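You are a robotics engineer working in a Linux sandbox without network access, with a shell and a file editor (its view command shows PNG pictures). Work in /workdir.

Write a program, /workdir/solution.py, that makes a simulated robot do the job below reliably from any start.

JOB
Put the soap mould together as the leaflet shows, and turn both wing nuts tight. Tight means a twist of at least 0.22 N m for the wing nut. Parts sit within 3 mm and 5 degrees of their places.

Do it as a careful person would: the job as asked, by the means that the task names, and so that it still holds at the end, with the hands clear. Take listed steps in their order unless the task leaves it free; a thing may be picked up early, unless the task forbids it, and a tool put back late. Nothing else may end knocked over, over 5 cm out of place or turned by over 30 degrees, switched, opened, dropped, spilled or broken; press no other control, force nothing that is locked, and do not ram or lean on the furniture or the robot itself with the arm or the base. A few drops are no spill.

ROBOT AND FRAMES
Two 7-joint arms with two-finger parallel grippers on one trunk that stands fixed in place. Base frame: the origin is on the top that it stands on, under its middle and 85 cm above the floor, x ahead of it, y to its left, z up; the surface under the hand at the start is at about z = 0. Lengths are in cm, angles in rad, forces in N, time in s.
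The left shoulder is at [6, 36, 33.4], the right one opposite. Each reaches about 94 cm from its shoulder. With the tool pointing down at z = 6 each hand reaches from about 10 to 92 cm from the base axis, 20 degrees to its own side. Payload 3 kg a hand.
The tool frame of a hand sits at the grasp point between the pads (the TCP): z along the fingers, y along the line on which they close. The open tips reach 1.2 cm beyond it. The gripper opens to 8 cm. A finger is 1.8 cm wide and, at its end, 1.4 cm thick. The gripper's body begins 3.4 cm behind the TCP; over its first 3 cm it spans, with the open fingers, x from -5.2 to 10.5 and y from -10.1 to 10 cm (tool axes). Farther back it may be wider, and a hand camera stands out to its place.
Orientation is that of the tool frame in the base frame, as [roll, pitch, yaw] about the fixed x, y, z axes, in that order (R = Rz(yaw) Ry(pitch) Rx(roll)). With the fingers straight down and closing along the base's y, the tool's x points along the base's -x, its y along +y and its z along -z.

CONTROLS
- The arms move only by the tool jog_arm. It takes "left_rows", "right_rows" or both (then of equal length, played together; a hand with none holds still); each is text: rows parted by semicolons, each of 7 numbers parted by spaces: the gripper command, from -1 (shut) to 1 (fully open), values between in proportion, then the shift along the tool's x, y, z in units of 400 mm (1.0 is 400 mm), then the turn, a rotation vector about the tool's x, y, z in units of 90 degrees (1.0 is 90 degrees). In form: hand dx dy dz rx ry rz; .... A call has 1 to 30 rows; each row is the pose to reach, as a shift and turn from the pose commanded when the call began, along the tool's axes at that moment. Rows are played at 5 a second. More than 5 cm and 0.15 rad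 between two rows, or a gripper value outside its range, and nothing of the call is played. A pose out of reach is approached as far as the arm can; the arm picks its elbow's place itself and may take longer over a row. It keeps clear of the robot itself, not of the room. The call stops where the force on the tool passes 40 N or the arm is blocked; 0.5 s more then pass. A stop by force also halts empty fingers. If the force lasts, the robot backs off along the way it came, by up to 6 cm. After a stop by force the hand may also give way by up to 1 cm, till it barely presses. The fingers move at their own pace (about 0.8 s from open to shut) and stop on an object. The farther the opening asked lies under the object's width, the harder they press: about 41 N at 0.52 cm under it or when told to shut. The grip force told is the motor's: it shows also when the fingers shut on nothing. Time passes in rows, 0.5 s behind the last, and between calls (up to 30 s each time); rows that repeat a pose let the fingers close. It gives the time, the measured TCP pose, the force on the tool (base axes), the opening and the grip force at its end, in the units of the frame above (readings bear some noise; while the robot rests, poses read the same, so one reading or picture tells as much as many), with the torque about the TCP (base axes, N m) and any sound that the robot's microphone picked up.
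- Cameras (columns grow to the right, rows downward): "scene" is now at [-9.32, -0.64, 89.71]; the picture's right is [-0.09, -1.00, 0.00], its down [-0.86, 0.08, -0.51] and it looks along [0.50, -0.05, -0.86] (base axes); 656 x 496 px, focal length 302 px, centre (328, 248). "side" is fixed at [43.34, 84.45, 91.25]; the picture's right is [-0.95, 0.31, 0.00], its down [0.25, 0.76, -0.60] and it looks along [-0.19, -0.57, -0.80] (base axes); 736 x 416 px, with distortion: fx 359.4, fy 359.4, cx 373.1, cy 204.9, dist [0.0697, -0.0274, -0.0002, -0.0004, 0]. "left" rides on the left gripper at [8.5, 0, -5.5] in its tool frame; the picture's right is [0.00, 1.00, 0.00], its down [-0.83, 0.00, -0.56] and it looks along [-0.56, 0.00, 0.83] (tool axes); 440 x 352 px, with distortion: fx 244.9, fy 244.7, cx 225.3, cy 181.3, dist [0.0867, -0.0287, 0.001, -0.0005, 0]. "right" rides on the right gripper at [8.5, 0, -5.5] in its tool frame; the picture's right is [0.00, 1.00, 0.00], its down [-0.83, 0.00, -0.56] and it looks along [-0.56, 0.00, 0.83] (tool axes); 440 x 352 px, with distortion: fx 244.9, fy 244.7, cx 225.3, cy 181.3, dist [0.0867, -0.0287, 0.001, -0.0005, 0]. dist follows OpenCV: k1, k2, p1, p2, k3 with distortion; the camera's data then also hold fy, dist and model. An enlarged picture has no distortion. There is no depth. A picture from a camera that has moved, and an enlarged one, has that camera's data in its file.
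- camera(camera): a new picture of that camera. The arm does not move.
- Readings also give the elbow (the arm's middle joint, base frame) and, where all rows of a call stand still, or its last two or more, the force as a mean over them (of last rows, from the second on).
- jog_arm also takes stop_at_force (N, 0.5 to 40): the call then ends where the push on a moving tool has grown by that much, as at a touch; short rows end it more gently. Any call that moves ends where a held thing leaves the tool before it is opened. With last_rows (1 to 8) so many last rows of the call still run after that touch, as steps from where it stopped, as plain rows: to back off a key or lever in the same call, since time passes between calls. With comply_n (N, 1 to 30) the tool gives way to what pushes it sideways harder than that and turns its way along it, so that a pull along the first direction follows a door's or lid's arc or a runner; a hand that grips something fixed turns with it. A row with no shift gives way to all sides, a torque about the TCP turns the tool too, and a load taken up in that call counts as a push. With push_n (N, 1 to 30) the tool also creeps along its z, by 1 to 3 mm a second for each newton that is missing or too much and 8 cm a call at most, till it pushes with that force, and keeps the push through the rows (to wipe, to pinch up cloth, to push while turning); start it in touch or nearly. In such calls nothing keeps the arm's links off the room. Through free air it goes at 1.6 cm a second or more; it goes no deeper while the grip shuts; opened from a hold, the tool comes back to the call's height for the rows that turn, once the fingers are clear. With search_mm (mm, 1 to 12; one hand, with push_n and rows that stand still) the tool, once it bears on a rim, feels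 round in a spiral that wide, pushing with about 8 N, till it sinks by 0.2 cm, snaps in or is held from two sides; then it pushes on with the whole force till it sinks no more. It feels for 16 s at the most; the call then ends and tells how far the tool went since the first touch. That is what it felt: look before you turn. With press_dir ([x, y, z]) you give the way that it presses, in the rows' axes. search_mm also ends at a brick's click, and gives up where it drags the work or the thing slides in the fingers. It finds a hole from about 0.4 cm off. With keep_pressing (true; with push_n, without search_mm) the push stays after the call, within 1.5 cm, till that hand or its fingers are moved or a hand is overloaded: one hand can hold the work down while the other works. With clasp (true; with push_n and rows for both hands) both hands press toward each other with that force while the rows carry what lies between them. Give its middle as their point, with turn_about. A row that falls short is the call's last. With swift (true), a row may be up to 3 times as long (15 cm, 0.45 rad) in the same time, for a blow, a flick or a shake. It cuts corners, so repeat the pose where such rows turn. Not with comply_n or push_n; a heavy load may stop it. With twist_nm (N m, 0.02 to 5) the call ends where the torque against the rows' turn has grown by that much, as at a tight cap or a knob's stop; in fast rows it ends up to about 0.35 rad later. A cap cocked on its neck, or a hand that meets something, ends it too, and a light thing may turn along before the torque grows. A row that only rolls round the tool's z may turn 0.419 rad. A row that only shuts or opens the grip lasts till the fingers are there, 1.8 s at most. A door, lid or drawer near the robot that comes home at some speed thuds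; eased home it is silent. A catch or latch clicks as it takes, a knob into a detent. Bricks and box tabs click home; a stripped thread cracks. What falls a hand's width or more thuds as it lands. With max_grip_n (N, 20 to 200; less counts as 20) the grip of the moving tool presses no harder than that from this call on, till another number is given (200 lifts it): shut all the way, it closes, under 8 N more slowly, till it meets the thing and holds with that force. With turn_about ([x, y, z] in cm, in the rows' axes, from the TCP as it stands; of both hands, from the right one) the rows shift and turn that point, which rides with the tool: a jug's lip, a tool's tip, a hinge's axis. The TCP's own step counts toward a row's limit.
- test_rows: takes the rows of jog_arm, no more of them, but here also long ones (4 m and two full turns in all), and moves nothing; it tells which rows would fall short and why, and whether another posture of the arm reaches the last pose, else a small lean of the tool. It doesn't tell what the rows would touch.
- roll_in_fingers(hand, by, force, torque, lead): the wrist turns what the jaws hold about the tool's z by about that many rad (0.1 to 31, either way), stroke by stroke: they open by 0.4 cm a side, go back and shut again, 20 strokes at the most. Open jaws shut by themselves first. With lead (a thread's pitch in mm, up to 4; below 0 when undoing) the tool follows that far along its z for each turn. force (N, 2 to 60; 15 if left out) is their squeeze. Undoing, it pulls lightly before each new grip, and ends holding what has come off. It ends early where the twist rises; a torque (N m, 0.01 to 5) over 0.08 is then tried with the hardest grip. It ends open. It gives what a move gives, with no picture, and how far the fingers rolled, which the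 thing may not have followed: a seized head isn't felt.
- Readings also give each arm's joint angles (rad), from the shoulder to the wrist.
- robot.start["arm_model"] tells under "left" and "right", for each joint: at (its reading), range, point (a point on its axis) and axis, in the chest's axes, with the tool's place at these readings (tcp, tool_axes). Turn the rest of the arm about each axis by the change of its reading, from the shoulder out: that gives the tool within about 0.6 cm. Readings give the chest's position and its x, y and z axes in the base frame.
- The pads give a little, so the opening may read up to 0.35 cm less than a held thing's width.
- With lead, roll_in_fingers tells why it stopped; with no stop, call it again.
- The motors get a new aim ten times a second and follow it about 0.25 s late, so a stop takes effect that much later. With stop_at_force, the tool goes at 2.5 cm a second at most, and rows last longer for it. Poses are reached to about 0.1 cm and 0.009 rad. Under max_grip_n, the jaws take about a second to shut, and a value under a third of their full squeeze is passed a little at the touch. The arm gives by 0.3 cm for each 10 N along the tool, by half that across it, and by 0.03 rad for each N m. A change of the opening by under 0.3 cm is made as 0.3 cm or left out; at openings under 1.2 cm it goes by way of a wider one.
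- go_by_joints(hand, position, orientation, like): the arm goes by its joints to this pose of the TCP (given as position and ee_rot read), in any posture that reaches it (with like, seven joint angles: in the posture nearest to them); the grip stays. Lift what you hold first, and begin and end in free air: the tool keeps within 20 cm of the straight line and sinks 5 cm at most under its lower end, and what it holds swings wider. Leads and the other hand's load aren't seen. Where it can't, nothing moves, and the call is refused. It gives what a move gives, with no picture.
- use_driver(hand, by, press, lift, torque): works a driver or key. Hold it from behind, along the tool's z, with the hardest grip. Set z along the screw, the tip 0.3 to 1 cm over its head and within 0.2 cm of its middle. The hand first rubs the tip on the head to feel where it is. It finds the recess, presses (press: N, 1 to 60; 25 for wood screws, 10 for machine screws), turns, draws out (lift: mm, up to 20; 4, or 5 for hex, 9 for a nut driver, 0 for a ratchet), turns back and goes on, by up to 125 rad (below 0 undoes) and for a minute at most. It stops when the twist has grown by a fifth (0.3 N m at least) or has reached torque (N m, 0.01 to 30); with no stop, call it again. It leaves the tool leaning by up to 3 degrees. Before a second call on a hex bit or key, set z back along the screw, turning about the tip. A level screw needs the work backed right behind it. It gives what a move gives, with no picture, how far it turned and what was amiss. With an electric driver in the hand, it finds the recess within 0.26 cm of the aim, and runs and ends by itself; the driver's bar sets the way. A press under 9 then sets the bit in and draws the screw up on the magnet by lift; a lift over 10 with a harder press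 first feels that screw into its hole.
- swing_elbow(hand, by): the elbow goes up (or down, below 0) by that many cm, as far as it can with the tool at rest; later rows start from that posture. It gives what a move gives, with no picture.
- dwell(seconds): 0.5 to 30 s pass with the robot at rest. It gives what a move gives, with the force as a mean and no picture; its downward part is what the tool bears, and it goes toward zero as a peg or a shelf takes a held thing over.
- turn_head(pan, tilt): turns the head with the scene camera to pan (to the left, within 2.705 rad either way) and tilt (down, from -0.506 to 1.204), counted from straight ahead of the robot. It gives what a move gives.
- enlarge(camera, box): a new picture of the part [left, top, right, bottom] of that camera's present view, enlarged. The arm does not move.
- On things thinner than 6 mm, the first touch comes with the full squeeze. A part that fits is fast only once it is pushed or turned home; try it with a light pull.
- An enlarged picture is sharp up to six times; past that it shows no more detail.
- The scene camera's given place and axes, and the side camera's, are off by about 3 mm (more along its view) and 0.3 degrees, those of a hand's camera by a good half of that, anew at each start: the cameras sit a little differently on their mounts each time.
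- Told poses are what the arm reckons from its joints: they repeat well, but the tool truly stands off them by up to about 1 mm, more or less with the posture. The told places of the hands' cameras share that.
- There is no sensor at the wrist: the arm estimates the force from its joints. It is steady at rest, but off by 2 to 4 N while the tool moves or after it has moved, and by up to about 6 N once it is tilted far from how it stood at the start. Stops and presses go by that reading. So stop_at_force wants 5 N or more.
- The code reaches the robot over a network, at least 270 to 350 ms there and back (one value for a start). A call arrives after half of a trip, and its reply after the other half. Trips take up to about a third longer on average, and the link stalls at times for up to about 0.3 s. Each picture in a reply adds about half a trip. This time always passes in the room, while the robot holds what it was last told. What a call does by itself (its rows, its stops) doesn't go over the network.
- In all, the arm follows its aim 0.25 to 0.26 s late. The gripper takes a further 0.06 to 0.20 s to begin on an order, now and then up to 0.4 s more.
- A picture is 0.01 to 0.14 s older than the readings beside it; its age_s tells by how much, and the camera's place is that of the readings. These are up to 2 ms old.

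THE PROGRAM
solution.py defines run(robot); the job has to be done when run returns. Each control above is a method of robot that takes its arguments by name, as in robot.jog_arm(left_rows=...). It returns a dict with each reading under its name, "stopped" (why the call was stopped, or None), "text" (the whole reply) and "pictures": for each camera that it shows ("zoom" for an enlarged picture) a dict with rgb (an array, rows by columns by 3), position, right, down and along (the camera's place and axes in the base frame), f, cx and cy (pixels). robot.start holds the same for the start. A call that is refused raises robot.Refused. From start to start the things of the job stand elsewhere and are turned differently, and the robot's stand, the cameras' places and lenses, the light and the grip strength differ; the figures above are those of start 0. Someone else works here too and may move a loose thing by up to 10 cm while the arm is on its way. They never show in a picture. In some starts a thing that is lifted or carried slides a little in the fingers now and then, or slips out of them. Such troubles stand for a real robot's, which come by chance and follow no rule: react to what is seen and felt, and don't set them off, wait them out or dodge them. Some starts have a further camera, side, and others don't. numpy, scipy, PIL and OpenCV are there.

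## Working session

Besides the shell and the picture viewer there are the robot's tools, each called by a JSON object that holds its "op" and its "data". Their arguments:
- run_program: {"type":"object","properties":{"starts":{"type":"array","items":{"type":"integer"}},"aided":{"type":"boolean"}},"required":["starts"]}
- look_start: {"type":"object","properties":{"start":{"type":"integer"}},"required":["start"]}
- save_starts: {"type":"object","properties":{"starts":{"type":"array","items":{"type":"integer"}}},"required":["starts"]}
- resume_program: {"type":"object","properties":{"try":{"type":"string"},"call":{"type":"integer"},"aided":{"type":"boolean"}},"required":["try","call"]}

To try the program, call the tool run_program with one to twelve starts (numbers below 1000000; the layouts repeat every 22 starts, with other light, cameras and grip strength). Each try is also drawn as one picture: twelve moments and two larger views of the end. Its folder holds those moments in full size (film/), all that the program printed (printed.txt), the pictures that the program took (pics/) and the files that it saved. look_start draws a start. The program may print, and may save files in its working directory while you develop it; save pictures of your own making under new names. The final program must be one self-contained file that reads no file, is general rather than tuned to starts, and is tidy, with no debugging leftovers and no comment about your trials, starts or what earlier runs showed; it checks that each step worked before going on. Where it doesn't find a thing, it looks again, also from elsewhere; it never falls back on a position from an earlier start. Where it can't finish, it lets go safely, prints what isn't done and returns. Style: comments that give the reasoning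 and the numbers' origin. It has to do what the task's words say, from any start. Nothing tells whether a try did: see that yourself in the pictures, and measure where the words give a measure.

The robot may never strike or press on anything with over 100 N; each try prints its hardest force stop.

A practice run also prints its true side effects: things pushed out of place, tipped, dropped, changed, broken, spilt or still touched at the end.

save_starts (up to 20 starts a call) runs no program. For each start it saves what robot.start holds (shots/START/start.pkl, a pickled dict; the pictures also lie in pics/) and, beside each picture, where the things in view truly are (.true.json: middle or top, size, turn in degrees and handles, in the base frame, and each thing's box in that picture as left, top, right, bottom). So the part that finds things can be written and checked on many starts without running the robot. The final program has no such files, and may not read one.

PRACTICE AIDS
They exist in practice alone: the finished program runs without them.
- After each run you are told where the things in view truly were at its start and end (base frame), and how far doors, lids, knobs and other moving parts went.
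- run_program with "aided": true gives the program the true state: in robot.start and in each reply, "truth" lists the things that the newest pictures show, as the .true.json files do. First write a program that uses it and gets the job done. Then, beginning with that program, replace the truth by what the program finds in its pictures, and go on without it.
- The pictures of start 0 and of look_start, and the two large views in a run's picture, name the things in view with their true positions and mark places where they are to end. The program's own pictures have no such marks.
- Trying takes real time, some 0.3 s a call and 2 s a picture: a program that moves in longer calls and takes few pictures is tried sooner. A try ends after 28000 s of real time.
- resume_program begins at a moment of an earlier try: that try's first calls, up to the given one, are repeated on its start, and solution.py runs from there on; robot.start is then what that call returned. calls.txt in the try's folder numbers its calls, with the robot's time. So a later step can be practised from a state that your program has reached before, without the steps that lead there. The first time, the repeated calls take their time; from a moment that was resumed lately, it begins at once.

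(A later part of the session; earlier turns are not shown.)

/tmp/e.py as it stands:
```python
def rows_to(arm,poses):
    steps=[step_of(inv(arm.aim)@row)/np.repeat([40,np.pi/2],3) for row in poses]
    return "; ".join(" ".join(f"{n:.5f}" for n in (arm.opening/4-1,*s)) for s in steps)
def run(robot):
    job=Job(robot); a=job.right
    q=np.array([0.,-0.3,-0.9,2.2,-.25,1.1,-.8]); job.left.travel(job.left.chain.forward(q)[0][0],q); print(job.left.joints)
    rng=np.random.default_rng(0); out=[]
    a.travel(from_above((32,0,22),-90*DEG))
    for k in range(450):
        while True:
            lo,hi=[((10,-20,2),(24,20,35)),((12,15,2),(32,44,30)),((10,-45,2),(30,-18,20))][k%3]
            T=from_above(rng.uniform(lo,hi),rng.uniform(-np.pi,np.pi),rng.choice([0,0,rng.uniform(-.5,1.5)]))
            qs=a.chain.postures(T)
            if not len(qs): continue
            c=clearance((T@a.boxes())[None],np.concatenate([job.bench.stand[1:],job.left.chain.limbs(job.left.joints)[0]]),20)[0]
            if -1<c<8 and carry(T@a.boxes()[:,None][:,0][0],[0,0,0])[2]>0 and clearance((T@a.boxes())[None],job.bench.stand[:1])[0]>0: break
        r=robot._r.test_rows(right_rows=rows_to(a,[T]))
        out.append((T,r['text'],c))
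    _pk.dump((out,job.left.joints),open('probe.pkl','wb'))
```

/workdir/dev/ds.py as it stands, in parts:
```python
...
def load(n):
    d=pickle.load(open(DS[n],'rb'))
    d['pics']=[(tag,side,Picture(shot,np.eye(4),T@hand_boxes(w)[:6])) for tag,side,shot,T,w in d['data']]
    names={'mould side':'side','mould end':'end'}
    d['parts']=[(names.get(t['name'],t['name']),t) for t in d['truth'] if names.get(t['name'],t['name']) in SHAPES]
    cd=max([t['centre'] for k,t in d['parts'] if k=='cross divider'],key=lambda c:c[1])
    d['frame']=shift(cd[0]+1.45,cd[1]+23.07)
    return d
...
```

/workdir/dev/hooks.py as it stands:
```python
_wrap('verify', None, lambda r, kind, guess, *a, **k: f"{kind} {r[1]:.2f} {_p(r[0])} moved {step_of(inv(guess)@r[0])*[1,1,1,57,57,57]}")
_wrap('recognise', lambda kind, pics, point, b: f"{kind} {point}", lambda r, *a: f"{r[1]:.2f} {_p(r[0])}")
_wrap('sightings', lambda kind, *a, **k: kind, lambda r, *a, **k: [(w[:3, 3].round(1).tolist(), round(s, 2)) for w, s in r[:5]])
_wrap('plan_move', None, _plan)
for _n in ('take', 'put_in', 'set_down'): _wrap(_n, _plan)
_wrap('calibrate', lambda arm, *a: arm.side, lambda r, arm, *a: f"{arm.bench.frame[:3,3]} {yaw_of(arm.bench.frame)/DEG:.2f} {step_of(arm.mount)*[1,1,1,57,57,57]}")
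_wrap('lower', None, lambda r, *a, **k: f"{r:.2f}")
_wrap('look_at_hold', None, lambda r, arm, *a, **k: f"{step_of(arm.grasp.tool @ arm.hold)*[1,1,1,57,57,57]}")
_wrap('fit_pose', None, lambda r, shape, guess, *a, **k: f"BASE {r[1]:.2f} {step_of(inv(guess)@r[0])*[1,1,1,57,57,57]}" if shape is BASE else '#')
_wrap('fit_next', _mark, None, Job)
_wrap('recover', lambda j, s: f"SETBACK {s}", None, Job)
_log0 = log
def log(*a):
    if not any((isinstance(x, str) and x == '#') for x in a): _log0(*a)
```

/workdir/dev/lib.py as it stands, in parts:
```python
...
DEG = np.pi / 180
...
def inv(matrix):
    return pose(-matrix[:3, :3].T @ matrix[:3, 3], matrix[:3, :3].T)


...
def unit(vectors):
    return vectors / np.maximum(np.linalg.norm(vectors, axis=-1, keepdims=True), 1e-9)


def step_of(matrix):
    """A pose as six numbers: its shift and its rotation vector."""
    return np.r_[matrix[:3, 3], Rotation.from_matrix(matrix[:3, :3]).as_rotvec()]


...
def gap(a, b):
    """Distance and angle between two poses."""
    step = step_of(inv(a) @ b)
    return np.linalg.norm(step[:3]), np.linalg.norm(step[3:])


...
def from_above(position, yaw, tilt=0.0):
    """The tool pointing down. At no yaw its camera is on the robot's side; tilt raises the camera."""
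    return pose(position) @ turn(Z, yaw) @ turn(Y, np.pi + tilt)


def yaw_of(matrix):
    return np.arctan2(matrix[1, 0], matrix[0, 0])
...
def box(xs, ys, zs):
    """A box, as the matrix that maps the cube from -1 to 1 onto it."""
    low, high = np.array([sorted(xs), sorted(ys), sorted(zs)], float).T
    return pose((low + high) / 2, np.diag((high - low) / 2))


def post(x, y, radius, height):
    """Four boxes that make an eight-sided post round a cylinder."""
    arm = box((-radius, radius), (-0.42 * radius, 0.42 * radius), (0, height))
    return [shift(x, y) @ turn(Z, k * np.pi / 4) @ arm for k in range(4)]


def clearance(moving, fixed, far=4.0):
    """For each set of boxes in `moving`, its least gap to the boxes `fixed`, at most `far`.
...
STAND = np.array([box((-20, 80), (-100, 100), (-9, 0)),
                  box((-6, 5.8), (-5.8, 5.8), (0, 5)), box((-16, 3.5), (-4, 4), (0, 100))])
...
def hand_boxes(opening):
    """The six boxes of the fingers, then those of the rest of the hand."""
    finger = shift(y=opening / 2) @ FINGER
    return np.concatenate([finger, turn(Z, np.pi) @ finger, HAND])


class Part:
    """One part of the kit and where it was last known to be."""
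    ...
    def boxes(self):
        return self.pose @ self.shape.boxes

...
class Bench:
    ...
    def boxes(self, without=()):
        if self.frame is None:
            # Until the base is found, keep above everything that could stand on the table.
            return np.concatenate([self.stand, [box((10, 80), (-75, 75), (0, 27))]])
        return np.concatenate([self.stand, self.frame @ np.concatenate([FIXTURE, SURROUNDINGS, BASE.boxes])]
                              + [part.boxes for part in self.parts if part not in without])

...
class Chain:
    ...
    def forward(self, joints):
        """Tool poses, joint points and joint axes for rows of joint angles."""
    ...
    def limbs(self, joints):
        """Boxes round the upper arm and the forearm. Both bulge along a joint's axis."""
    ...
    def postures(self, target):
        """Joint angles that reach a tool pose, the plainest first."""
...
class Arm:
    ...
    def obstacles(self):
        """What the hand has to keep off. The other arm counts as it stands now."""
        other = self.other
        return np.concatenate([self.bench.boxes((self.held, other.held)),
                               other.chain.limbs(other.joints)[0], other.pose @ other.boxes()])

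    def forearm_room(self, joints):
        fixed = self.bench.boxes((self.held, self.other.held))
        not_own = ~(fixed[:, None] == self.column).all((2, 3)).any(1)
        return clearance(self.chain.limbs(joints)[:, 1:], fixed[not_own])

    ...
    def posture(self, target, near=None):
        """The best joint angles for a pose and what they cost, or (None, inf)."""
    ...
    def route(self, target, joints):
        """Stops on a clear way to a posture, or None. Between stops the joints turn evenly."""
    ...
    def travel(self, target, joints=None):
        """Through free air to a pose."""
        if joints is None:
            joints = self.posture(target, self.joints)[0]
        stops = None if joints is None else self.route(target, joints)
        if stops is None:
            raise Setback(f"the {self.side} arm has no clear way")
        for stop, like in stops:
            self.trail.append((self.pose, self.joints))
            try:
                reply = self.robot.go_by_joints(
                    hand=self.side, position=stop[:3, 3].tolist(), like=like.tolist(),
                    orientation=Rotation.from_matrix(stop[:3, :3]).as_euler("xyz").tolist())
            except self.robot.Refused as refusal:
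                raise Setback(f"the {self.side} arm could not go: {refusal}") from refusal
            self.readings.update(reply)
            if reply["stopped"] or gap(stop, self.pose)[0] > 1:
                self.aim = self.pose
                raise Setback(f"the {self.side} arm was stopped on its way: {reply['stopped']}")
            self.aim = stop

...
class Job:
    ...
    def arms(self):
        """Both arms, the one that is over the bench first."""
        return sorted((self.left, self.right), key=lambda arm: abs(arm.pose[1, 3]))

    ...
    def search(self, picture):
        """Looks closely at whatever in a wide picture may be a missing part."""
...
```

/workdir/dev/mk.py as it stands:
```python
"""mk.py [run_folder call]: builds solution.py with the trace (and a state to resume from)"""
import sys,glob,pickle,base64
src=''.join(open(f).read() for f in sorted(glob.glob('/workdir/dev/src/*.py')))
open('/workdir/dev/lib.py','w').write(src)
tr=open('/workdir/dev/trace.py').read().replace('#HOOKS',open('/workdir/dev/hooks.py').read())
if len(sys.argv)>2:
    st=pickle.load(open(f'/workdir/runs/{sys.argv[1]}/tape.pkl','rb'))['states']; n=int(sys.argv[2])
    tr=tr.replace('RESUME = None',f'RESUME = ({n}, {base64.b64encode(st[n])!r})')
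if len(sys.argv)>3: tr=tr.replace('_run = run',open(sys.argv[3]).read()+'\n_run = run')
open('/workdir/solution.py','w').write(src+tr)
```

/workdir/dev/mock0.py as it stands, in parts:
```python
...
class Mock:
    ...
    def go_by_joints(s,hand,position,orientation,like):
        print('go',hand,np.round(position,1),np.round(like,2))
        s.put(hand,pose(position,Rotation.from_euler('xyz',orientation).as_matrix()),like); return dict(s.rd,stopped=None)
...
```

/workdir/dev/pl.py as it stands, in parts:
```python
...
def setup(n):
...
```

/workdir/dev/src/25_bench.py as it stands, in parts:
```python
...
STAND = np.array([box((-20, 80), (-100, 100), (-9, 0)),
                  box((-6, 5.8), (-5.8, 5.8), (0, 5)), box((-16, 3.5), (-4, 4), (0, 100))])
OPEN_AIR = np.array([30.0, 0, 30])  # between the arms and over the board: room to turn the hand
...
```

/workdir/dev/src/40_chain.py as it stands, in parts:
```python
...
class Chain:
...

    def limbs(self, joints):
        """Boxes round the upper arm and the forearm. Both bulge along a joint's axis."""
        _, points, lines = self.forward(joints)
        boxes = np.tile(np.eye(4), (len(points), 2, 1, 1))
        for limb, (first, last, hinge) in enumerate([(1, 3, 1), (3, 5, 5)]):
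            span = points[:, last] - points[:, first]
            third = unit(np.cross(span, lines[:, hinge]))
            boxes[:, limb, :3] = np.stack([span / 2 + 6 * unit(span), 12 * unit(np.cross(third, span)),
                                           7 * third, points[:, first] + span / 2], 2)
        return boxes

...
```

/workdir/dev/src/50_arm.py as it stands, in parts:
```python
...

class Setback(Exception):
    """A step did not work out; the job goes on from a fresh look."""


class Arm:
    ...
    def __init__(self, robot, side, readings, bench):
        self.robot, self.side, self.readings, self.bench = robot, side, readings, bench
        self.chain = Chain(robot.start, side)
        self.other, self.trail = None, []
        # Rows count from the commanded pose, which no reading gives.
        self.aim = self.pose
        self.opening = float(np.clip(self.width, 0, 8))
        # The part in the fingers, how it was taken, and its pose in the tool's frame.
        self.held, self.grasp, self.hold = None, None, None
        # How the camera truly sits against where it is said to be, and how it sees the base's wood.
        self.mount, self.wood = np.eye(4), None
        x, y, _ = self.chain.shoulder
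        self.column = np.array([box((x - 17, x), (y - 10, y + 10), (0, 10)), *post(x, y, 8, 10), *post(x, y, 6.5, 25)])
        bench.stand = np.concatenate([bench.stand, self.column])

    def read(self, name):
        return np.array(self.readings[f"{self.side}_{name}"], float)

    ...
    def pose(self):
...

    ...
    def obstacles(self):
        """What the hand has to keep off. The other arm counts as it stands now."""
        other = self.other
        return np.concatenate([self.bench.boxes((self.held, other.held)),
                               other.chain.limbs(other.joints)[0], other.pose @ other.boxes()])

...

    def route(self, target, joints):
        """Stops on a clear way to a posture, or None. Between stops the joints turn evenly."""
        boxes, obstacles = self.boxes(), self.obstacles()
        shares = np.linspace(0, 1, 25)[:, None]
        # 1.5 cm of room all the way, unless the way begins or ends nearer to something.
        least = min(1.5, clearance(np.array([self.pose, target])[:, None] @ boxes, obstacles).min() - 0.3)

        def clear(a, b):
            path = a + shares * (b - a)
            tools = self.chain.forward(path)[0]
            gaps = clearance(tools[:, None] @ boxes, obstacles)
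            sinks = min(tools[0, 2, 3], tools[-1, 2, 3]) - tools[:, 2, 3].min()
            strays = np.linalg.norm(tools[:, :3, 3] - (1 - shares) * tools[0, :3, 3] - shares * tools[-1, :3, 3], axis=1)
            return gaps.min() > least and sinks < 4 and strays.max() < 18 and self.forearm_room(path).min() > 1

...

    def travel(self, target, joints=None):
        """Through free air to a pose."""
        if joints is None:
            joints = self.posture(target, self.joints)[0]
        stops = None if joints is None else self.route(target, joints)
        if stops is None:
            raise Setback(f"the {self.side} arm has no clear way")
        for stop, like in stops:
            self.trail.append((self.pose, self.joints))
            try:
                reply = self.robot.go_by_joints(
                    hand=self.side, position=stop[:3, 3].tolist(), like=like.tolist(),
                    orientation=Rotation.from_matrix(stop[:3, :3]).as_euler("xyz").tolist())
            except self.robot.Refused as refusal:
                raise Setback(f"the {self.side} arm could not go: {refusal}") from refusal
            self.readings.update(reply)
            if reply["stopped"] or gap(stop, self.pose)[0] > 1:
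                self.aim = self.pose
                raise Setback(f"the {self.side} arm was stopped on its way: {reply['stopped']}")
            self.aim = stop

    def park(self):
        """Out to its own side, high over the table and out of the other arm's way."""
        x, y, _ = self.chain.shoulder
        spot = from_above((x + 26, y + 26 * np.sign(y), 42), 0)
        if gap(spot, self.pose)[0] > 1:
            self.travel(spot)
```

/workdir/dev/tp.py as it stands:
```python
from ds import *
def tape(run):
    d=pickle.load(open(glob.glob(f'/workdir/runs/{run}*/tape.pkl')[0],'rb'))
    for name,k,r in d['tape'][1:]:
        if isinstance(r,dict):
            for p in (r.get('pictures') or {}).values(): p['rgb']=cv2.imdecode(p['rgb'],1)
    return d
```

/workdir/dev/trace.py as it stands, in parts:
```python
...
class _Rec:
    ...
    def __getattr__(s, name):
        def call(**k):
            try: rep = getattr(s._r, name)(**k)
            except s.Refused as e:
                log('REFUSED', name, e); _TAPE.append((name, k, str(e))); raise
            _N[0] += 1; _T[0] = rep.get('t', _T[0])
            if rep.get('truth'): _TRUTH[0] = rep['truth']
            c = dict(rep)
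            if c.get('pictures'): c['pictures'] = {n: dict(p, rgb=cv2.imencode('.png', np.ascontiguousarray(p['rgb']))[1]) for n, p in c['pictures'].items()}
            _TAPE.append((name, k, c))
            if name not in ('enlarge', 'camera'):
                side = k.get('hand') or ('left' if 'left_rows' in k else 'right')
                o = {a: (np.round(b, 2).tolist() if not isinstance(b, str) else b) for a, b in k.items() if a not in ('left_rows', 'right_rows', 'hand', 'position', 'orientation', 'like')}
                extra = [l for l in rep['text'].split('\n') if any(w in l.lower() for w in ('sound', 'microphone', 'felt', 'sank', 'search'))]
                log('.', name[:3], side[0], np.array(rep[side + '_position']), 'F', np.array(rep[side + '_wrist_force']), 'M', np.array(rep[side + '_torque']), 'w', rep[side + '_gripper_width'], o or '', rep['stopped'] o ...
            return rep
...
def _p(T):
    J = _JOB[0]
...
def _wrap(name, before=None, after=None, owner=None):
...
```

```bash
cd /workdir && cat >> dev/tp.py <<'E'
class Refused(Exception): pass
class End(BaseException): pass
class Replay:
    Refused=Refused
    def __init__(s,d): s.t=d['tape']; s.start=s.t[0][2]; s.i=0
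    def __getattr__(s,name):
        def call(**k):
            s.i+=1
            if s.i>=len(s.t) or s.t[s.i][0]!=name: raise End(f'{s.i} {name} {k}')
            r=s.t[s.i][2]
            if isinstance(r,str): raise Refused(r)
            return r
        return call
def job_at(run,call):
    """a Job with the state saved at that call and the readings of then"""
    d=tape(run); job=Job(Replay(d)); s=pickle.loads(d['states'][call]); n=d['resume'][0] if d['resume'] else 0
    for i,(name,k,r) in enumerate(d['tape'][1:]):
        if n>=call: break
        if isinstance(r,dict):
            n+=1; job.left.robot.i=i+1
            if name not in('enlarge','camera','test_rows'): job.left.readings.update(r)
    job.bench.frame=s['frame']
    for q in s['parts']:
        p=Part(q['kind'],q['pose']); p.__dict__.update(q); job.bench.parts.append(p)
    for a in job.arms: a.__dict__.update(s['arms'][a.side])
    return job
E
cat > /tmp/t.py <<'E'
from tp import *
job=job_at('021_start0',59); a=job.right
T=from_above((32,0,22),-90*DEG)
qs=a.chain.postures(T); print(qs,a.forearm_room(qs), a.posture(T,a.joints))
q=a.posture(T,a.joints)[0]
print(a.route(T,q))
path=a.joints+np.linspace(0,1,9)[:,None]*(q-a.joints); tools=a.chain.forward(path)[0]
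print(clearance(tools[:,None]@a.boxes(),a.obstacles()),a.forearm_room(path))
E
dev/py /tmp/t.py
```

```text
[] [] (None, inf)Traceback (most recent call last):
  File "/tmp/t.py", line 6, in <module>
    print(a.route(T,q))
          ~~~~~~~^^^^^
  File "/workdir/dev/lib.py", line 953, in route
    if clear(self.joints, joints):
       ~~~~~^^^^^^^^^^^^^^^^^^^^^
  File "/workdir/dev/lib.py", line 933, in clear
    path = a + shares * (b - a)
                         ~~^~~
TypeError: unsupported operand type(s) for -: 'NoneType' and 'float'
```

```bash
cd /workdir && cat > /tmp/t.py <<'E'
from tp import *
job=job_at('021_start0',59); a=job.right
T=from_above((32,0,22),-90*DEG)
s=a.chain.solve
def solve(t,j,**k):
    r=s(t,j,**k); print(np.c_[j,r[0],r[1]]); return r
a.chain.solve=solve
a.chain.postures(T); print(a.joints,a.pose,T)
E
dev/py /tmp/t.py
```

```text
[[ 0.95  0.4   0.    2.1   0.    0.9  -3.77  0.95 -0.14  0.    2.55 -0.    0.73 -3.77  1.  ]
 [ 0.95  0.4   0.    2.1  -1.5   0.9  -2.58  0.95 -0.14  0.    2.55 -0.    0.73 -3.77  1.  ]
 [ 0.95  0.4   0.    2.1   1.5   0.9   1.33  0.95 -0.14  0.    2.55 -0.    0.73 -3.77  1.  ]
 [ 1.23  0.4  -0.4   2.1   0.    0.9  -3.88  1.34 -0.15 -0.4   2.55 -0.09  0.73 -3.7   1.  ]
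 [ 1.23  0.4  -0.4   2.1  -1.5   0.9  -2.65  1.34 -0.15 -0.4   2.55 -0.09  0.73 -3.7   1.  ]
 [ 1.23  0.4  -0.4   2.1   1.5   0.9   1.29  1.34 -0.15 -0.4   2.55 -0.09  0.73 -3.7   1.  ]
 [ 0.67  0.4   0.4   2.1   0.    0.9  -3.66  0.55 -0.15  0.4   2.55  0.09  0.73 -3.83  1.  ]
 [ 0.67  0.4   0.4   2.1  -1.5   0.9  -2.54  0.55 -0.15  0.4   2.55  0.09  0.73 -3.83  1.  ]
 [ 0.67  0.4   0.4   2.1   1.5   0.9   1.4   0.55 -0.15  0.4   2.55  0.09  0.73 -3.83  1.  ]
 [ 1.58  0.4  -0.9   2.1   0.    0.9   2.27  1.83 -0.22 -0.9   2.54 -0.25  0.75 -3.58  1.  ]
 [ 1.58  0.4  -0.9   2.1  -1.5   0.9  -2.79  1.83 -0.22 -0.9   2.54 -0.25  0.75 -3.58  1.  ]
 [ 1.58  0.4  -0.9   2.1   1.5   0.9   1.25  1.83 -0.22 -0.9   2.54 -0.25  0.75 -3.58  1.  ]
 [ 0.32  0.4   0.9   2.1   0.    0.9  -3.52  0.06 -0.22  0.9   2.54  0.25  0.75  2.33  1.  ]
 [ 0.32  0.4   0.9   2.1  -1.5   0.9  -2.5   0.06 -0.22  0.9   2.54  0.25  0.75  2.33  1.  ]
 [ 0.32  0.4   0.9   2.1   1.5   0.9   1.54  0.06 -0.22  0.9   2.54  0.25  0.75  2.33  1.  ]]
[ 0.92  0.29 -0.    2.33  0.    0.53 -0.65] [[-0.   -1.   -0.   37.6 ]
 [-1.    0.   -0.    5.33]
 [ 0.    0.   -1.   11.65]
 [ 0.    0.    0.    1.  ]] [[-0.  1.  0. 32.]
 [ 1.  0. -0.  0.]
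 [-0.  0. -1. 22.]
 [ 0.  0.  0.  1.]]
```

```bash
cd /workdir && cat > /tmp/t.py <<'E'
from pl import *
job,b=setup(0)
for q in ([0.,-0.5,-0.7,2.15,-.35,1.4,-.8],[0.,-0.6,-0.7,2.25,-.4,1.35,-.8],[0.,-0.5,-0.6,2.2,-.3,1.35,-.8],):
  for a in job.arms[:1]:
    T,p,l=a.chain.forward(q); print(a.side,T[0,:3,3],T[0,:3,2],T[0,:3,0],p[0,3],p[0,5])
E
dev/py /tmp/t.py
sed -i 's/from_above((32,0,22),-90\*DEG)/from_above((32,0,22),90*DEG)/; s/q=np.array(\[0.,-0.3,-0.9,2.2,-.25,1.1,-.8\])/q=np.array([0.,-0.6,-0.7,2.25,-.4,1.35,-.8])/' /tmp/e.py; python dev/mk.py 021_start0 59 /tmp/e.py
```

```text
left [34.76 70.17 44.48] [-0.02  0.02 -1.  ] [-0.97  0.22  0.02] [-3.6  41.3  64.15] [27.78 64.91 65.2 ]
left [33.55 69.08 43.21] [ 0.02  0.04 -1.  ] [-0.96  0.27 -0.01] [-6.62 41.3  63.04] [25.52 63.89 63.57]
left [38.52 65.55 44.12] [ 0.01  0.03 -1.  ] [-0.95  0.31 -0.  ] [-3.16 40.64 64.39] [30.49 60.91 64.62]
```

{"op": "resume_program", "data": {"try": "021_start0", "call": 59}}

```text
start 0: the program ran to its end; ended at 316 s after 452 calls; force stops 0; side effects: none; picture: runs/024_start0/film.png
truly, at the start (base frame, cm): mould side middle [28.3, 28.8, 3.7], turned 0.0 degrees; mould side middle [28.3, 21.0, 3.7], turned 0.0 degrees; long divider middle [28.3, 24.9, 3.7], turned 0.0 degrees; mould end middle [30.3, -13.7, 3.4], turned 0.0 degrees; mould end middle [30.3, -17.0, 3.4], turned 0.0 degrees; cross divider middle [30.3, -19.9, 3.4], turned 0.0 degrees; cross divider middle [30.3, -22.6, 3.4], turned 0.0 degrees; cross divider middle [30.3, -25.3, 3.4], turned 0.0 degrees; clamp block middle [18.1, 13.1, 3.6], turned -90.0 degrees; clamp block middle [18.1, 5.1, 3.6], turned -90.0 degrees; wing nut middle [15.4, -6.0, 1.7], turned 129.0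 degrees; wing nut middle [17.0, -14.3, 1.7], turned -103.0 degrees; sprayer pump handle middle [58.0, 7.0, 24.1], slid to 0.0 (shut 0.0, open 9.0); shutter crank middle [65.1, -23.0, 38.4], turned to 0.0 degrees (shut 0.0, open 360.0); stain spray trigger middle [45.3, 20.3, 18.3], turned to -0.0 degrees (shut 0.0, open 18.0); battery charger plug middle [70.7, -19.0, 14.0], turned -90.0 degrees
truly, at the end (base frame, cm): mould side middle [28.3, 28.8, 3.7], turned 0.0 degrees; mould side middle [37.5, 3.2, 4.6], turned -90.0 degrees; long divider middle [28.3, 24.9, 3.7], turned 0.0 degrees; mould end middle [30.3, -13.7, 3.4], turned 0.0 degrees; mould end middle [30.3, -17.0, 3.4], turned 0.0 degrees; cross divider middle [30.3, -19.9, 3.4], turned 0.0 degrees; cross divider middle [30.3, -22.6, 3.4], turned 0.0 degrees; cross divider middle [30.3, -25.3, 3.4], turned 0.0 degrees; clamp block middle [18.1, 13.1, 3.6], turned -90.0 degrees; clamp block middle [18.1, 5.1, 3.6], turned -90.0 degrees; wing nut middle [15.6, -6.2, 1.7], turned 129.0 degrees; wing nut middle [17.0, -14.0, 1.7], turned -103.0 degrees; mould base middle [31.7, 3.2, 5.3], turned -90.0 degrees; soap mould board middle [28.3, 2.0, 1.2], turned -90.0 degrees; stain spray trigger middle [45.3, 20.3, 18.3], turned to -0.0 degrees (shut 0.0, open 18.0); rechargeable battery middle [46.0, -8.0, 2.5], turned -90.0 degrees
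truly, parts that move: sprayer pump handle slides from 0 (shut) to 90 (open) mm: 0 at the start, 0 to 0 on the way, 0 at the end; shutter crank turns from 0 (shut) to 360 (open) degrees: 0 at the start, 0 to 0 on the way, 0 at the end; stain spray trigger turns from 0 (shut) to 18 (open) degrees: -0 at the start, -0 to -0 on the way, -0 at the end
[ 0.02 -0.61 -0.71  2.25 -0.41  1.36 -0.79]
calls 61 t 115.7 cpu 29
```

```bash
cd /workdir && cat > /tmp/t.py <<'E'
from tp import *
job=job_at('021_start0',59); a=job.right
out,lq=pickle.load(open('runs/024_start0/probe.pkl','rb'))
import collections
print(collections.Counter(re.sub(r'[-\d.]+','#',t)[:170] for T,t,c in out).most_common(12))
ok=np.array(['no clear' not in t and 'no posture' not in t for T,t,c in out])
H=hand_boxes(2)
R=[]
for T,t,c in out:
    hb=T@H; R.append([clearance(hb[None],o,30)[0] for o in(STAND[1:2],STAND[2:],job.left.column,job.left.chain.limbs(lq)[0,:1],a.column)])
R=np.array(R)
for g,name in enumerate(('mast','other','own')):
    idx=np.arange(g,len(out),3); c=np.array([out[i][2] for i in idx])
    print(name,[(lo,int(ok[idx][(c>=lo)&(c<lo+1)].sum()),int(((c>=lo)&(c<lo+1)).sum())) for lo in range(-1,8)])
    for i in idx:
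        if not ok[i] and out[i][2]>2: T=out[i][0]; print('   ',T[:3,3].round(1),round(yaw_of(T)/DEG),round(np.arctan2(T[2,0],-T[2,2])/DEG),R[i].round(1),re.search(r'\(row 1: (.{30})',out[i][1]).group(1))
E
dev/py /tmp/t.py
```

```text
[('every row is in reach', 350), ('right hand would fall short: row # (row #: joint # at its end (# is at the shoulder); short by # cm and # rad; another posture of the arm reaches the last pose)', 33), ("right hand would fall short: row # (row #: the arm would meet the robot's body; short by # cm and # rad; no clear posture reaches the last pose from here; it does with th", 17), ("right hand would fall short: row # (row #: the arm would meet the robot's body; short by # cm and # rad; another posture of the arm reaches the last pose)", 12), ('right hand would fall short: row # (row #: the arm would meet the other arm; short by # cm and # rad; no clear posture reaches the last pose from here; it does with the t', 11), ('right hand would fall short: row # (row #: joint #, # at its end (# is at the shoulder); short by # cm and # rad; another posture of the arm reaches the last pose)', 8), ('right hand would fall short: row # (row #: joint # at its end (# is at the shoulder); short by # cm and # rad; no clear posture reaches the last pose from here; it does w', 7), ('right hand would fall short: row # (row #: the arm would meet the other arm; short by # cm and # rad; another posture of the arm reaches the last pose)', 7), ("right hand would fall short: row # (row #: the arm would meet the robot's body; short by # cm and # rad; no clear posture reaches the last pose from here)", 4), ('right hand would fall short: row # (row #: joint #, # at its end (# is at the shoulder); short by # cm and # rad; no clear posture reaches the last pose from here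; it doe', 1)]
mast [(-1, 10, 11), (0, 12, 13), (1, 23, 23), (2, 21, 21), (3, 13, 13), (4, 20, 20), (5, 24, 24), (6, 15, 15), (7, 10, 10)]
other [(-1, 19, 30), (0, 14, 19), (1, 13, 20), (2, 11, 12), (3, 14, 14), (4, 14, 14), (5, 16, 16), (6, 17, 17), (7, 8, 8)]
    [20.9 21.8 11.1] -115 27 [15.7 16.4  2.1  3.4 30. ] the arm would meet the other a
own [(-1, 0, 9), (0, 6, 10), (1, 7, 8), (2, 19, 19), (3, 24, 24), (4, 21, 21), (5, 28, 28), (6, 16, 16), (7, 15, 15)]
```

```bash
cd /workdir && cat >> /tmp/t.py <<'E'
print()
for i,(T,t,c) in enumerate(out):
    if not ok[i] and c>0:
        hb=T@H; ob=np.concatenate([STAND[1:],job.left.column,job.left.chain.limbs(lq)[0,:1],a.column])
        C=np.array([clearance(ob[:,None],h[None],30) for h in hb]); u,v=np.unravel_index(C.argmin(),C.shape)
        print(i%3,T[:3,3].round(1),round(yaw_of(T)/DEG),round(np.arctan2(T[2,0],-T[2,2])/DEG),R[i].round(1),u,v)
E
dev/py /tmp/t.py | tail -20
```

```text
1 [26.  41.3  2.4] -143 -17 [26.  27.   0.5  0.4 30. ] 11 11
2 [ 17.3 -21.3   2.5] -45 0 [13.6 16.5 30.  30.   0.1] 6 15
1 [22.7 36.8 15.2] -22 0 [24.7 27.3  3.2  1.5 30. ] 11 11
1 [19.4 22.8  3. ] -136 0 [11.1 13.1  0.5  0.  30. ] 11 11
2 [ 17.5 -22.4   2.5] -8 0 [10.9 12.8 30.  30.   0.2] 6 14
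2 [ 23.7 -20.6   9.3] -19 85 [ 1.9  2.2 30.  29.7  1.4] 6 14
1 [16.5 18.1  5.4] 116 0 [ 5.8  7.6  1.6  0.6 30. ] 11 11
1 [20.9 43.  18.6] -22 -12 [29.9 30.   2.7  1.6 30. ] 11 11
2 [ 24.  -25.7   3.1] -161 0 [14.3 16.7 30.  30.   0.9] 8 14
1 [23.9 42.4  9.8] 55 0 [30.  30.   4.2  1.6 30. ] 10 11
1 [24.4 39.7  9.1] 84 0 [30.  30.   1.4  2.9 30. ] 6 8
1 [13.1 25.8  8.1] -68 -21 [12.1  9.9  1.4  1.2 30. ] 11 11
0 [11.8 17.   2.8] 23 0 [ 7.2  7.8  0.2  0.3 30. ] 6 2
1 [20.9 21.8 11.1] -115 27 [15.7 16.4  2.1  3.4 30. ] 6 7
2 [ 25.5 -30.9   2.4] -174 0 [16.8 18.8 30.  30.   0.3] 8 14
1 [21.6 24.1  3. ] -125 0 [13.1 15.5  0.9  0.9 30. ] 6 3
1 [29.7 20.1 19.1] -54 42 [18.8 20.3  6.5  0.  30. ] 11 11
1 [25.5 29.6  2.8] -97 12 [17.7 18.6  1.5  6.2 30. ] 6 6
1 [20.3 21.3  4.1] 142 0 [10.8 13.7  1.2  1.2 30. ] 11 11
```

```bash
cd /workdir && python - <<'E'
import re
def sub(f,a,b,n=1):
    s=open(f).read(); assert s.count(a)>=1,(f,a); open(f,'w').write(s.replace(a,b) if n==0 else s.replace(a,b,n))
f='dev/src/50_arm.py'
sub(f,'''        self.column = np.array([box((x - 17, x), (y - 10, y + 10), (0, 10)), *post(x, y, 8, 10), *post(x, y, 6.5, 25)])''',
'''        # Its foot and column, with the 1.5 cm that the robot keeps clear of itself.
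        self.column = np.array([box((x - 17, x), (y - 10, y + 10), (0, 10)), *post(x, y, 9.3, 10), *post(x, y, 8.3, 42)])''')
sub(f,'''other.chain.limbs(other.joints)[0], other.pose''','''other.chain.limbs(other.joints, 1.5)[0], other.pose''')
sub(f,"self.other, self.trail = None, []","self.other, self.trail = None, []")
sub(f,'''    def route(self, target, joints):
        """Stops on a clear way to a posture, or None. Between stops the joints turn evenly."""''','''    def route(self, target, joints, refused=()):
        """Stops on a clear way to a posture, or None. Between stops the joints turn evenly.

        `refused` lists the legs, as pairs of postures, that the robot would not go.
        """''')
sub(f,'''        def clear(a, b):
''','''        def clear(a, b):
            if any(np.abs(np.subtract(leg, (a, b))).max() < 0.15 for leg in refused):
                return False
''')
s=open(f).read()
s=s[:s.index('    def travel(self')]+'''    def travel(self, target, joints=None):
        """Through free air to a pose."""
        if joints is None:
            joints = self.posture(target, self.joints)[0]
        refused = []
        while joints is not None and len(refused) < 6 and (stops := self.route(target, joints, refused)):
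            for stop, like in stops:
                self.trail.append((self.pose, self.joints))
                try:
                    reply = self.robot.go_by_joints(
                        hand=self.side, position=stop[:3, 3].tolist(), like=like.tolist(),
                        orientation=Rotation.from_matrix(stop[:3, :3]).as_euler("xyz").tolist())
                except self.robot.Refused:
                    refused.append((self.joints, like))
                    break
                self.readings.update(reply)
                self.aim = stop
                if reply["stopped"] or gap(stop, self.pose)[0] > 1:
                    self.aim = self.pose
                    raise Setback(f"the {self.side} arm was stopped on its way: {reply['stopped']}")
            else:
                return
        raise Setback(f"the {self.side} arm has no clear way")

    def park(self):
        """Out to its own side, high over the table and out of the other arm's way."""
        if np.abs(self.joints - PARKED).max() > 0.1:
            self.travel(self.chain.forward(PARKED)[0][0], PARKED)
'''
s=s.replace('''class Setback(Exception):''','''# The first joint stays straight ahead, so that the shoulder's bulges point away from the bench.
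PARKED = np.array([0, -0.6, -0.7, 2.25, -0.4, 1.35, -0.8])


class Setback(Exception):''')
open(f,'w').write(s)
f='dev/src/40_chain.py'
sub(f,"def limbs(self, joints):","def limbs(self, joints, spare=0.0):")
sub(f,'''            boxes[:, limb, :3] = np.stack([span / 2 + 6 * unit(span), 12 * unit(np.cross(third, span)),
                                           7 * third, points[:, first] + span / 2], 2)''','''            boxes[:, limb, :3] = np.stack([span / 2 + (6 + spare) * unit(span), (12 + spare) * unit(np.cross(third, span)),
                                           (7 + spare) * third, points[:, first] + span / 2], 2)''')
sub('dev/src/25_bench.py',"box((-16, 3.5), (-4, 4), (0, 100))","box((-16, 4), (-4.5, 4.5), (0, 100))")
E
cat >> dev/ds.py <<'E'
def sub(f,a,b):
    f=glob.glob(f'/workdir/dev/src/{f}*')[0]; s=open(f).read(); assert s.count(a)==1,(f,s.count(a),a); open(f,'w').write(s.replace(a,b))
E
cat > dev/ed.py <<'E'
import glob
def sub(f,a,b):
    f=glob.glob(f'/workdir/dev/src/{f}*')[0]; s=open(f).read(); assert s.count(a)==1,(f,s.count(a),a); open(f,'w').write(s.replace(a,b))
def cut(f,a,b,new):
    """replace from the start of a up to the start of b (None: end of file)"""
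    f=glob.glob(f'/workdir/dev/src/{f}*')[0]; s=open(f).read(); assert s.count(a)==1,(f,s.count(a),a); i=s.index(a); j=len(s) if b is None else s.index(b,i); open(f,'w').write(s[:i]+new+s[j:])
E
python - <<'E'
s=open('/workdir/dev/hooks.py').read()
s=s.replace('''f"{kind} {r[1]:.2f} {_p(r[0])} moved {step_of(inv(guess)@r[0])*[1,1,1,57,57,57]}")''','''f"{kind} {r[1]:.2f} {_p(r[0])} moved {step_of(inv(guess)@r[0])*[1,1,1,57,57,57]}" if not _Q[0] else '#')''')
s=s.replace("_wrap('recognise'","""_Q = [0]
def _quiet(name):
    f = globals()[name]
    def g(*a, **k):
        _Q[0] += 1
        try: return f(*a, **k)
        finally: _Q[0] -= 1
    globals()[name] = g
_quiet('recognise'); _quiet('sightings')
_wrap('recognise'""").replace("round(s, 2)","round(float(s), 2)")
open('/workdir/dev/hooks.py','w').write(s)
s=open('/workdir/dev/trace.py').read()
s=s.replace("o or '', rep['stopped'] or ''","o or '', (rep['stopped'] or '')[:90].replace('the force on the tool changed by as much as was asked','TOUCH')")
s=s.replace("if name not in ('enlarge', 'camera'):","if name not in ('enlarge', 'camera', 'test_rows'):")
open('/workdir/dev/trace.py','w').write(s)
E
python dev/mk.py
```

```text
(no output)
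```

{"op": "run_program", "data": {"starts": [0,1,2], "aided": true}}

```text
start 0: the program ran to its end; ended at 188 s after 105 calls; force stops 0; side effects: none; picture: runs/025_start0/film.png
truly, at the start (base frame, cm): mould side middle [28.3, 28.8, 3.7], turned 0.0 degrees; mould side middle [28.3, 21.0, 3.7], turned 0.0 degrees; long divider middle [28.3, 24.9, 3.7], turned 0.0 degrees; mould end middle [30.3, -13.7, 3.4], turned 0.0 degrees; mould end middle [30.3, -17.0, 3.4], turned 0.0 degrees; cross divider middle [30.3, -19.9, 3.4], turned 0.0 degrees; cross divider middle [30.3, -22.6, 3.4], turned 0.0 degrees; cross divider middle [30.3, -25.3, 3.4], turned 0.0 degrees; clamp block middle [18.1, 13.1, 3.6], turned -90.0 degrees; clamp block middle [18.1, 5.1, 3.6], turned -90.0 degrees; wing nut middle [15.4, -6.0, 1.7], turned 129.0 degrees; wing nut middle [17.0, -14.3, 1.7], turned -103.0 degrees; sprayer pump handle middle [58.0, 7.0, 24.1], slid to 0.0 (shut 0.0, open 9.0); shutter crank middle [65.1, -23.0, 38.4], turned to 0.0 degrees (shut 0.0, open 360.0); stain spray trigger middle [45.3, 20.3, 18.3], turned to -0.0 degrees (shut 0.0, open 18.0); battery charger plug middle [70.7, -19.0, 14.0], turned -90.0 degrees
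truly, at the end (base frame, cm): mould side middle [25.9, 3.1, 4.6], turned 90.0 degrees; mould side middle [37.5, 3.1, 4.6], turned -90.0 degrees; long divider middle [31.7, 3.2, 4.6], turned -90.0 degrees; mould end middle [30.3, -13.7, 3.4], turned 0.0 degrees; mould end middle [30.3, -17.0, 3.4], turned 0.0 degrees; cross divider middle [30.3, -19.9, 3.4], turned 0.0 degrees; cross divider middle [30.3, -22.6, 3.4], turned 0.0 degrees; cross divider middle [30.3, -25.3, 3.4], turned 0.0 degrees; clamp block middle [18.1, 13.1, 3.6], turned -90.0 degrees; clamp block middle [18.1, 5.1, 3.6], turned -90.0 degrees; wing nut middle [15.6, -6.2, 1.7], turned 129.0 degrees; wing nut middle [16.9, -14.5, 1.7], turned -103.0 degrees; mould base middle [31.7, 3.2, 5.3], turned -90.0 degrees; stain spray trigger middle [45.3, 20.3, 18.3], turned to -0.0 degrees (shut 0.0, open 18.0); soap mould board middle [28.3, 2.0, 1.2], turned -90.0 degrees; sprayer pump handle middle [58.0, 7.0, 24.1], slid to 0.0 (shut 0.0, open 9.0)
truly, parts that move: sprayer pump handle slides from 0 (shut) to 90 (open) mm: 0 at the start, 0 to 0 on the way, 0 at the end; shutter crank turns from 0 (shut) to 360 (open) degrees: 0 at the start, 0 to 0 on the way, 0 at the end; stain spray trigger turns from 0 (shut) to 18 (open) degrees: -0 at the start, -0 to -0 on the way, -0 at the end; soap flaker crank turns from 0 (shut) to 360 (open) degrees: 0 at the start, 0 to 0 on the way, 0 at the end; grater drum turns from 0 (shut) to 360 (open) degrees: 0 at the start, 0 to 0 on the way, 0 at the end; flake drawer slides from 0 (shut) to 80 (open) mm: 0 at the start, 0 to 0 on the way, 0 at the end; softener pump slides from 0 (shut) to 13 (open) mm: -0 at the start, -0 to -0 on the way, -0 at the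 end; detergent pump slides from 0 (shut) to 13 (open) mm: -0 at the start, -0 to -0 on the way, -0 at the end
Setback: the right arm has no clear way
Setback: the right arm has no clear way
Setback: the right arm has no clear way
Setback: the right arm has no clear way
Setback: the right arm has no clear way
Not done: the end is not in
calls 105 t 187.7 cpu 20

start 1: the program ran to its end; ended at 221 s after 130 calls; force stops 0; side effects: mould end0 is still touched; picture: runs/025_start1/film.png
truly, at the start (base frame, cm): mould side middle [33.3, 23.8, 3.7], turned 0.0 degrees; mould side middle [33.3, 16.0, 3.7], turned 0.0 degrees; long divider middle [33.3, 19.9, 3.7], turned 0.0 degrees; mould end middle [25.0, -30.9, 3.1], turned -88.0 degrees; mould end middle [35.3, -22.0, 3.4], turned 0.0 degrees; cross divider middle [35.3, -24.9, 3.4], turned 0.0 degrees; cross divider middle [35.3, -27.6, 3.4], turned 0.0 degrees; cross divider middle [35.3, -30.3, 3.4], turned 0.0 degrees; clamp block middle [23.1, 8.2, 3.6], turned -90.0 degrees; clamp block middle [23.6, -9.2, 3.6], turned -35.0 degrees; wing nut middle [42.8, -17.9, 1.7], turned -23.0 degrees; wing nut middle [24.8, -16.6, 1.7], turned 2.0 degrees; sprayer pump handle middle [63.0, 2.0, 24.1], slid to 0.0 (shut 0.0, open 9.0); stain spray trigger middle [50.3, 15.3, 18.3], turned to -0.0 degrees (shut 0.0, open 18.0); pressure sprayer middle [63.0, 1.3, 10.5], turned 90.0 degrees; grater drum middle [38.0, -43.0, 13.5], turned to 0.0 degrees (shut 0.0, open 360.0)
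truly, at the end (base frame, cm): mould side middle [30.8, -1.7, 4.6], turned 90.0 degrees; mould side middle [42.5, -1.8, 4.6], turned -90.0 degrees; long divider middle [36.7, -1.8, 4.6], turned -90.0 degrees; mould end middle [25.0, -30.9, 7.0], turned -88.0 degrees; mould end middle [36.6, 7.0, 4.9], turned 0.0 degrees; cross divider middle [35.3, -24.9, 3.4], turned 0.0 degrees; cross divider middle [35.3, -27.6, 3.4], turned 0.0 degrees; cross divider middle [35.3, -30.3, 3.4], turned 0.0 degrees; clamp block middle [23.1, 8.2, 3.6], turned -90.0 degrees; wing nut middle [43.0, -18.0, 1.7], turned -23.0 degrees; wing nut middle [25.0, -16.6, 1.7], turned 2.0 degrees; soap flaker crank middle [29.3, -43.0, 9.8], turned to 0.0 degrees (shut 0.0, open 360.0); grater drum middle [38.0, -43.0, 13.5], turned to 0.0 degrees (shut 0.0, open 360.0); flake drawer middle [37.1, -43.0, 2.7], slid to 0.0 (shut 0.0, open 8.0); rechargeable battery middle [49.8, -22.0, 2.5], turned -90.0 degrees; soap mould board middle [33.3, -3.0, 1.2], turned -90.0 degrees
truly, parts that move: sprayer pump handle slides from 0 (shut) to 90 (open) mm: 0 at the start, 0 to 0 on the way, 0 at the end; stain spray trigger turns from 0 (shut) to 18 (open) degrees: -0 at the start, -0 to -0 on the way, -0 at the end; grater drum turns from 0 (shut) to 360 (open) degrees: 0 at the start, 0 to 0 on the way, 0 at the end; soap flaker crank turns from 0 (shut) to 360 (open) degrees: 0 at the start, 0 to 0 on the way, 0 at the end; flake drawer slides from 0 (shut) to 80 (open) mm: 0 at the start, 0 to 0 on the way, 0 at the end; detergent pump slides from 0 (shut) to 13 (open) mm: -0 at the start, -0 to -0 on the way, -0 at the end; softener pump slides from 0 (shut) to 13 (open) mm: -0 at the start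, -0 to -0 on the way, -0 at the end
Setback: the left arm has no clear way
Not done: the left arm has no clear way
calls 130 t 220.6 cpu 21

start 2: the program ran to its end; ended at 275 s after 162 calls; force stops 0; side effects: none; picture: runs/025_start2/film.png
truly, at the start (base frame, cm): mould side middle [33.3, 33.8, 3.7], turned 0.0 degrees; mould side middle [33.3, 26.0, 3.7], turned 0.0 degrees; long divider middle [33.3, 29.9, 3.7], turned 0.0 degrees; mould end middle [35.3, -8.7, 3.4], turned 0.0 degrees; mould end middle [35.3, -12.0, 3.4], turned 0.0 degrees; cross divider middle [35.3, -14.9, 3.4], turned 0.0 degrees; cross divider middle [35.3, -17.6, 3.4], turned 0.0 degrees; cross divider middle [35.3, -20.3, 3.4], turned 0.0 degrees; clamp block middle [23.1, 18.1, 3.6], turned -90.0 degrees; clamp block middle [23.8, -21.3, 3.6], turned 39.0 degrees; wing nut middle [24.7, -3.9, 1.7], turned -162.0 degrees; wing nut middle [20.8, -14.3, 1.7], turned -50.0 degrees; stain spray trigger middle [50.3, 25.3, 18.3], turned to -0.0 degrees (shut 0.0, open 18.0); sprayer pump handle middle [63.0, 12.0, 24.1], slid to 0.0 (shut 0.0, open 9.0); stain spray middle [53.5, 25.8, 11.8], turned -170.0 degrees; sprayer trigger button middle [63.0, 6.2, 21.0], slid to -0.0 (shut 0.0, open 0.4)
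truly, at the end (base frame, cm): mould side middle [31.0, 8.3, 4.6], turned 90.0 degrees; mould side middle [42.6, 8.2, 4.6], turned -90.0 degrees; long divider middle [36.7, 8.2, 4.6], turned -90.0 degrees; mould end middle [35.3, -8.7, 3.4], turned 0.0 degrees; mould end middle [35.3, -12.0, 3.4], turned 0.0 degrees; cross divider middle [35.3, -14.9, 3.4], turned 0.0 degrees; cross divider middle [35.3, -17.6, 3.4], turned 0.0 degrees; cross divider middle [35.3, -20.3, 3.4], turned 0.0 degrees; clamp block middle [23.1, 18.1, 3.6], turned -90.0 degrees; clamp block middle [23.8, -21.3, 3.6], turned 39.0 degrees; wing nut middle [24.9, -3.8, 1.7], turned -162.0 degrees; wing nut middle [20.9, -14.4, 1.7], turned -50.0 degrees; soap mould board middle [33.3, 7.0, 1.2], turned -90.0 degrees; rechargeable battery middle [49.8, -6.0, 2.5], turned -90.0 degrees; rechargeable battery middle [49.8, -12.0, 2.5], turned -90.0 degrees; mould base middle [36.7, 8.2, 5.3], turned -90.0 degrees
truly, parts that move: stain spray trigger turns from 0 (shut) to 18 (open) degrees: -0 at the start, -0 to -0 on the way, -0 at the end; sprayer pump handle slides from 0 (shut) to 90 (open) mm: 0 at the start, 0 to 0 on the way, 0 at the end; sprayer trigger button slides from 0 (shut) to 4 (open) mm: -0 at the start, -0 to -0 on the way, -0 at the end; grater drum turns from 0 (shut) to 360 (open) degrees: 0 at the start, 0 to 0 on the way, 0 at the end; soap flaker crank turns from 0 (shut) to 360 (open) degrees: 0 at the start, 0 to 0 on the way, 0 at the end; flake drawer slides from 0 (shut) to 80 (open) mm: 0 at the start, 0 to 0 on the way, 0 at the end; softener pump slides from 0 (shut) to 13 (open) mm: -0 at the start, -0 to -0 on the way, -0 at the end
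Setback: the end is no longer where it was
Setback: the end is no longer where it was
Setback: the end is no longer where it was
Setback: the end is no longer where it was
Setback: the end is no longer where it was
Not done: the end is not in
calls 162 t 275.3 cpu 34
```

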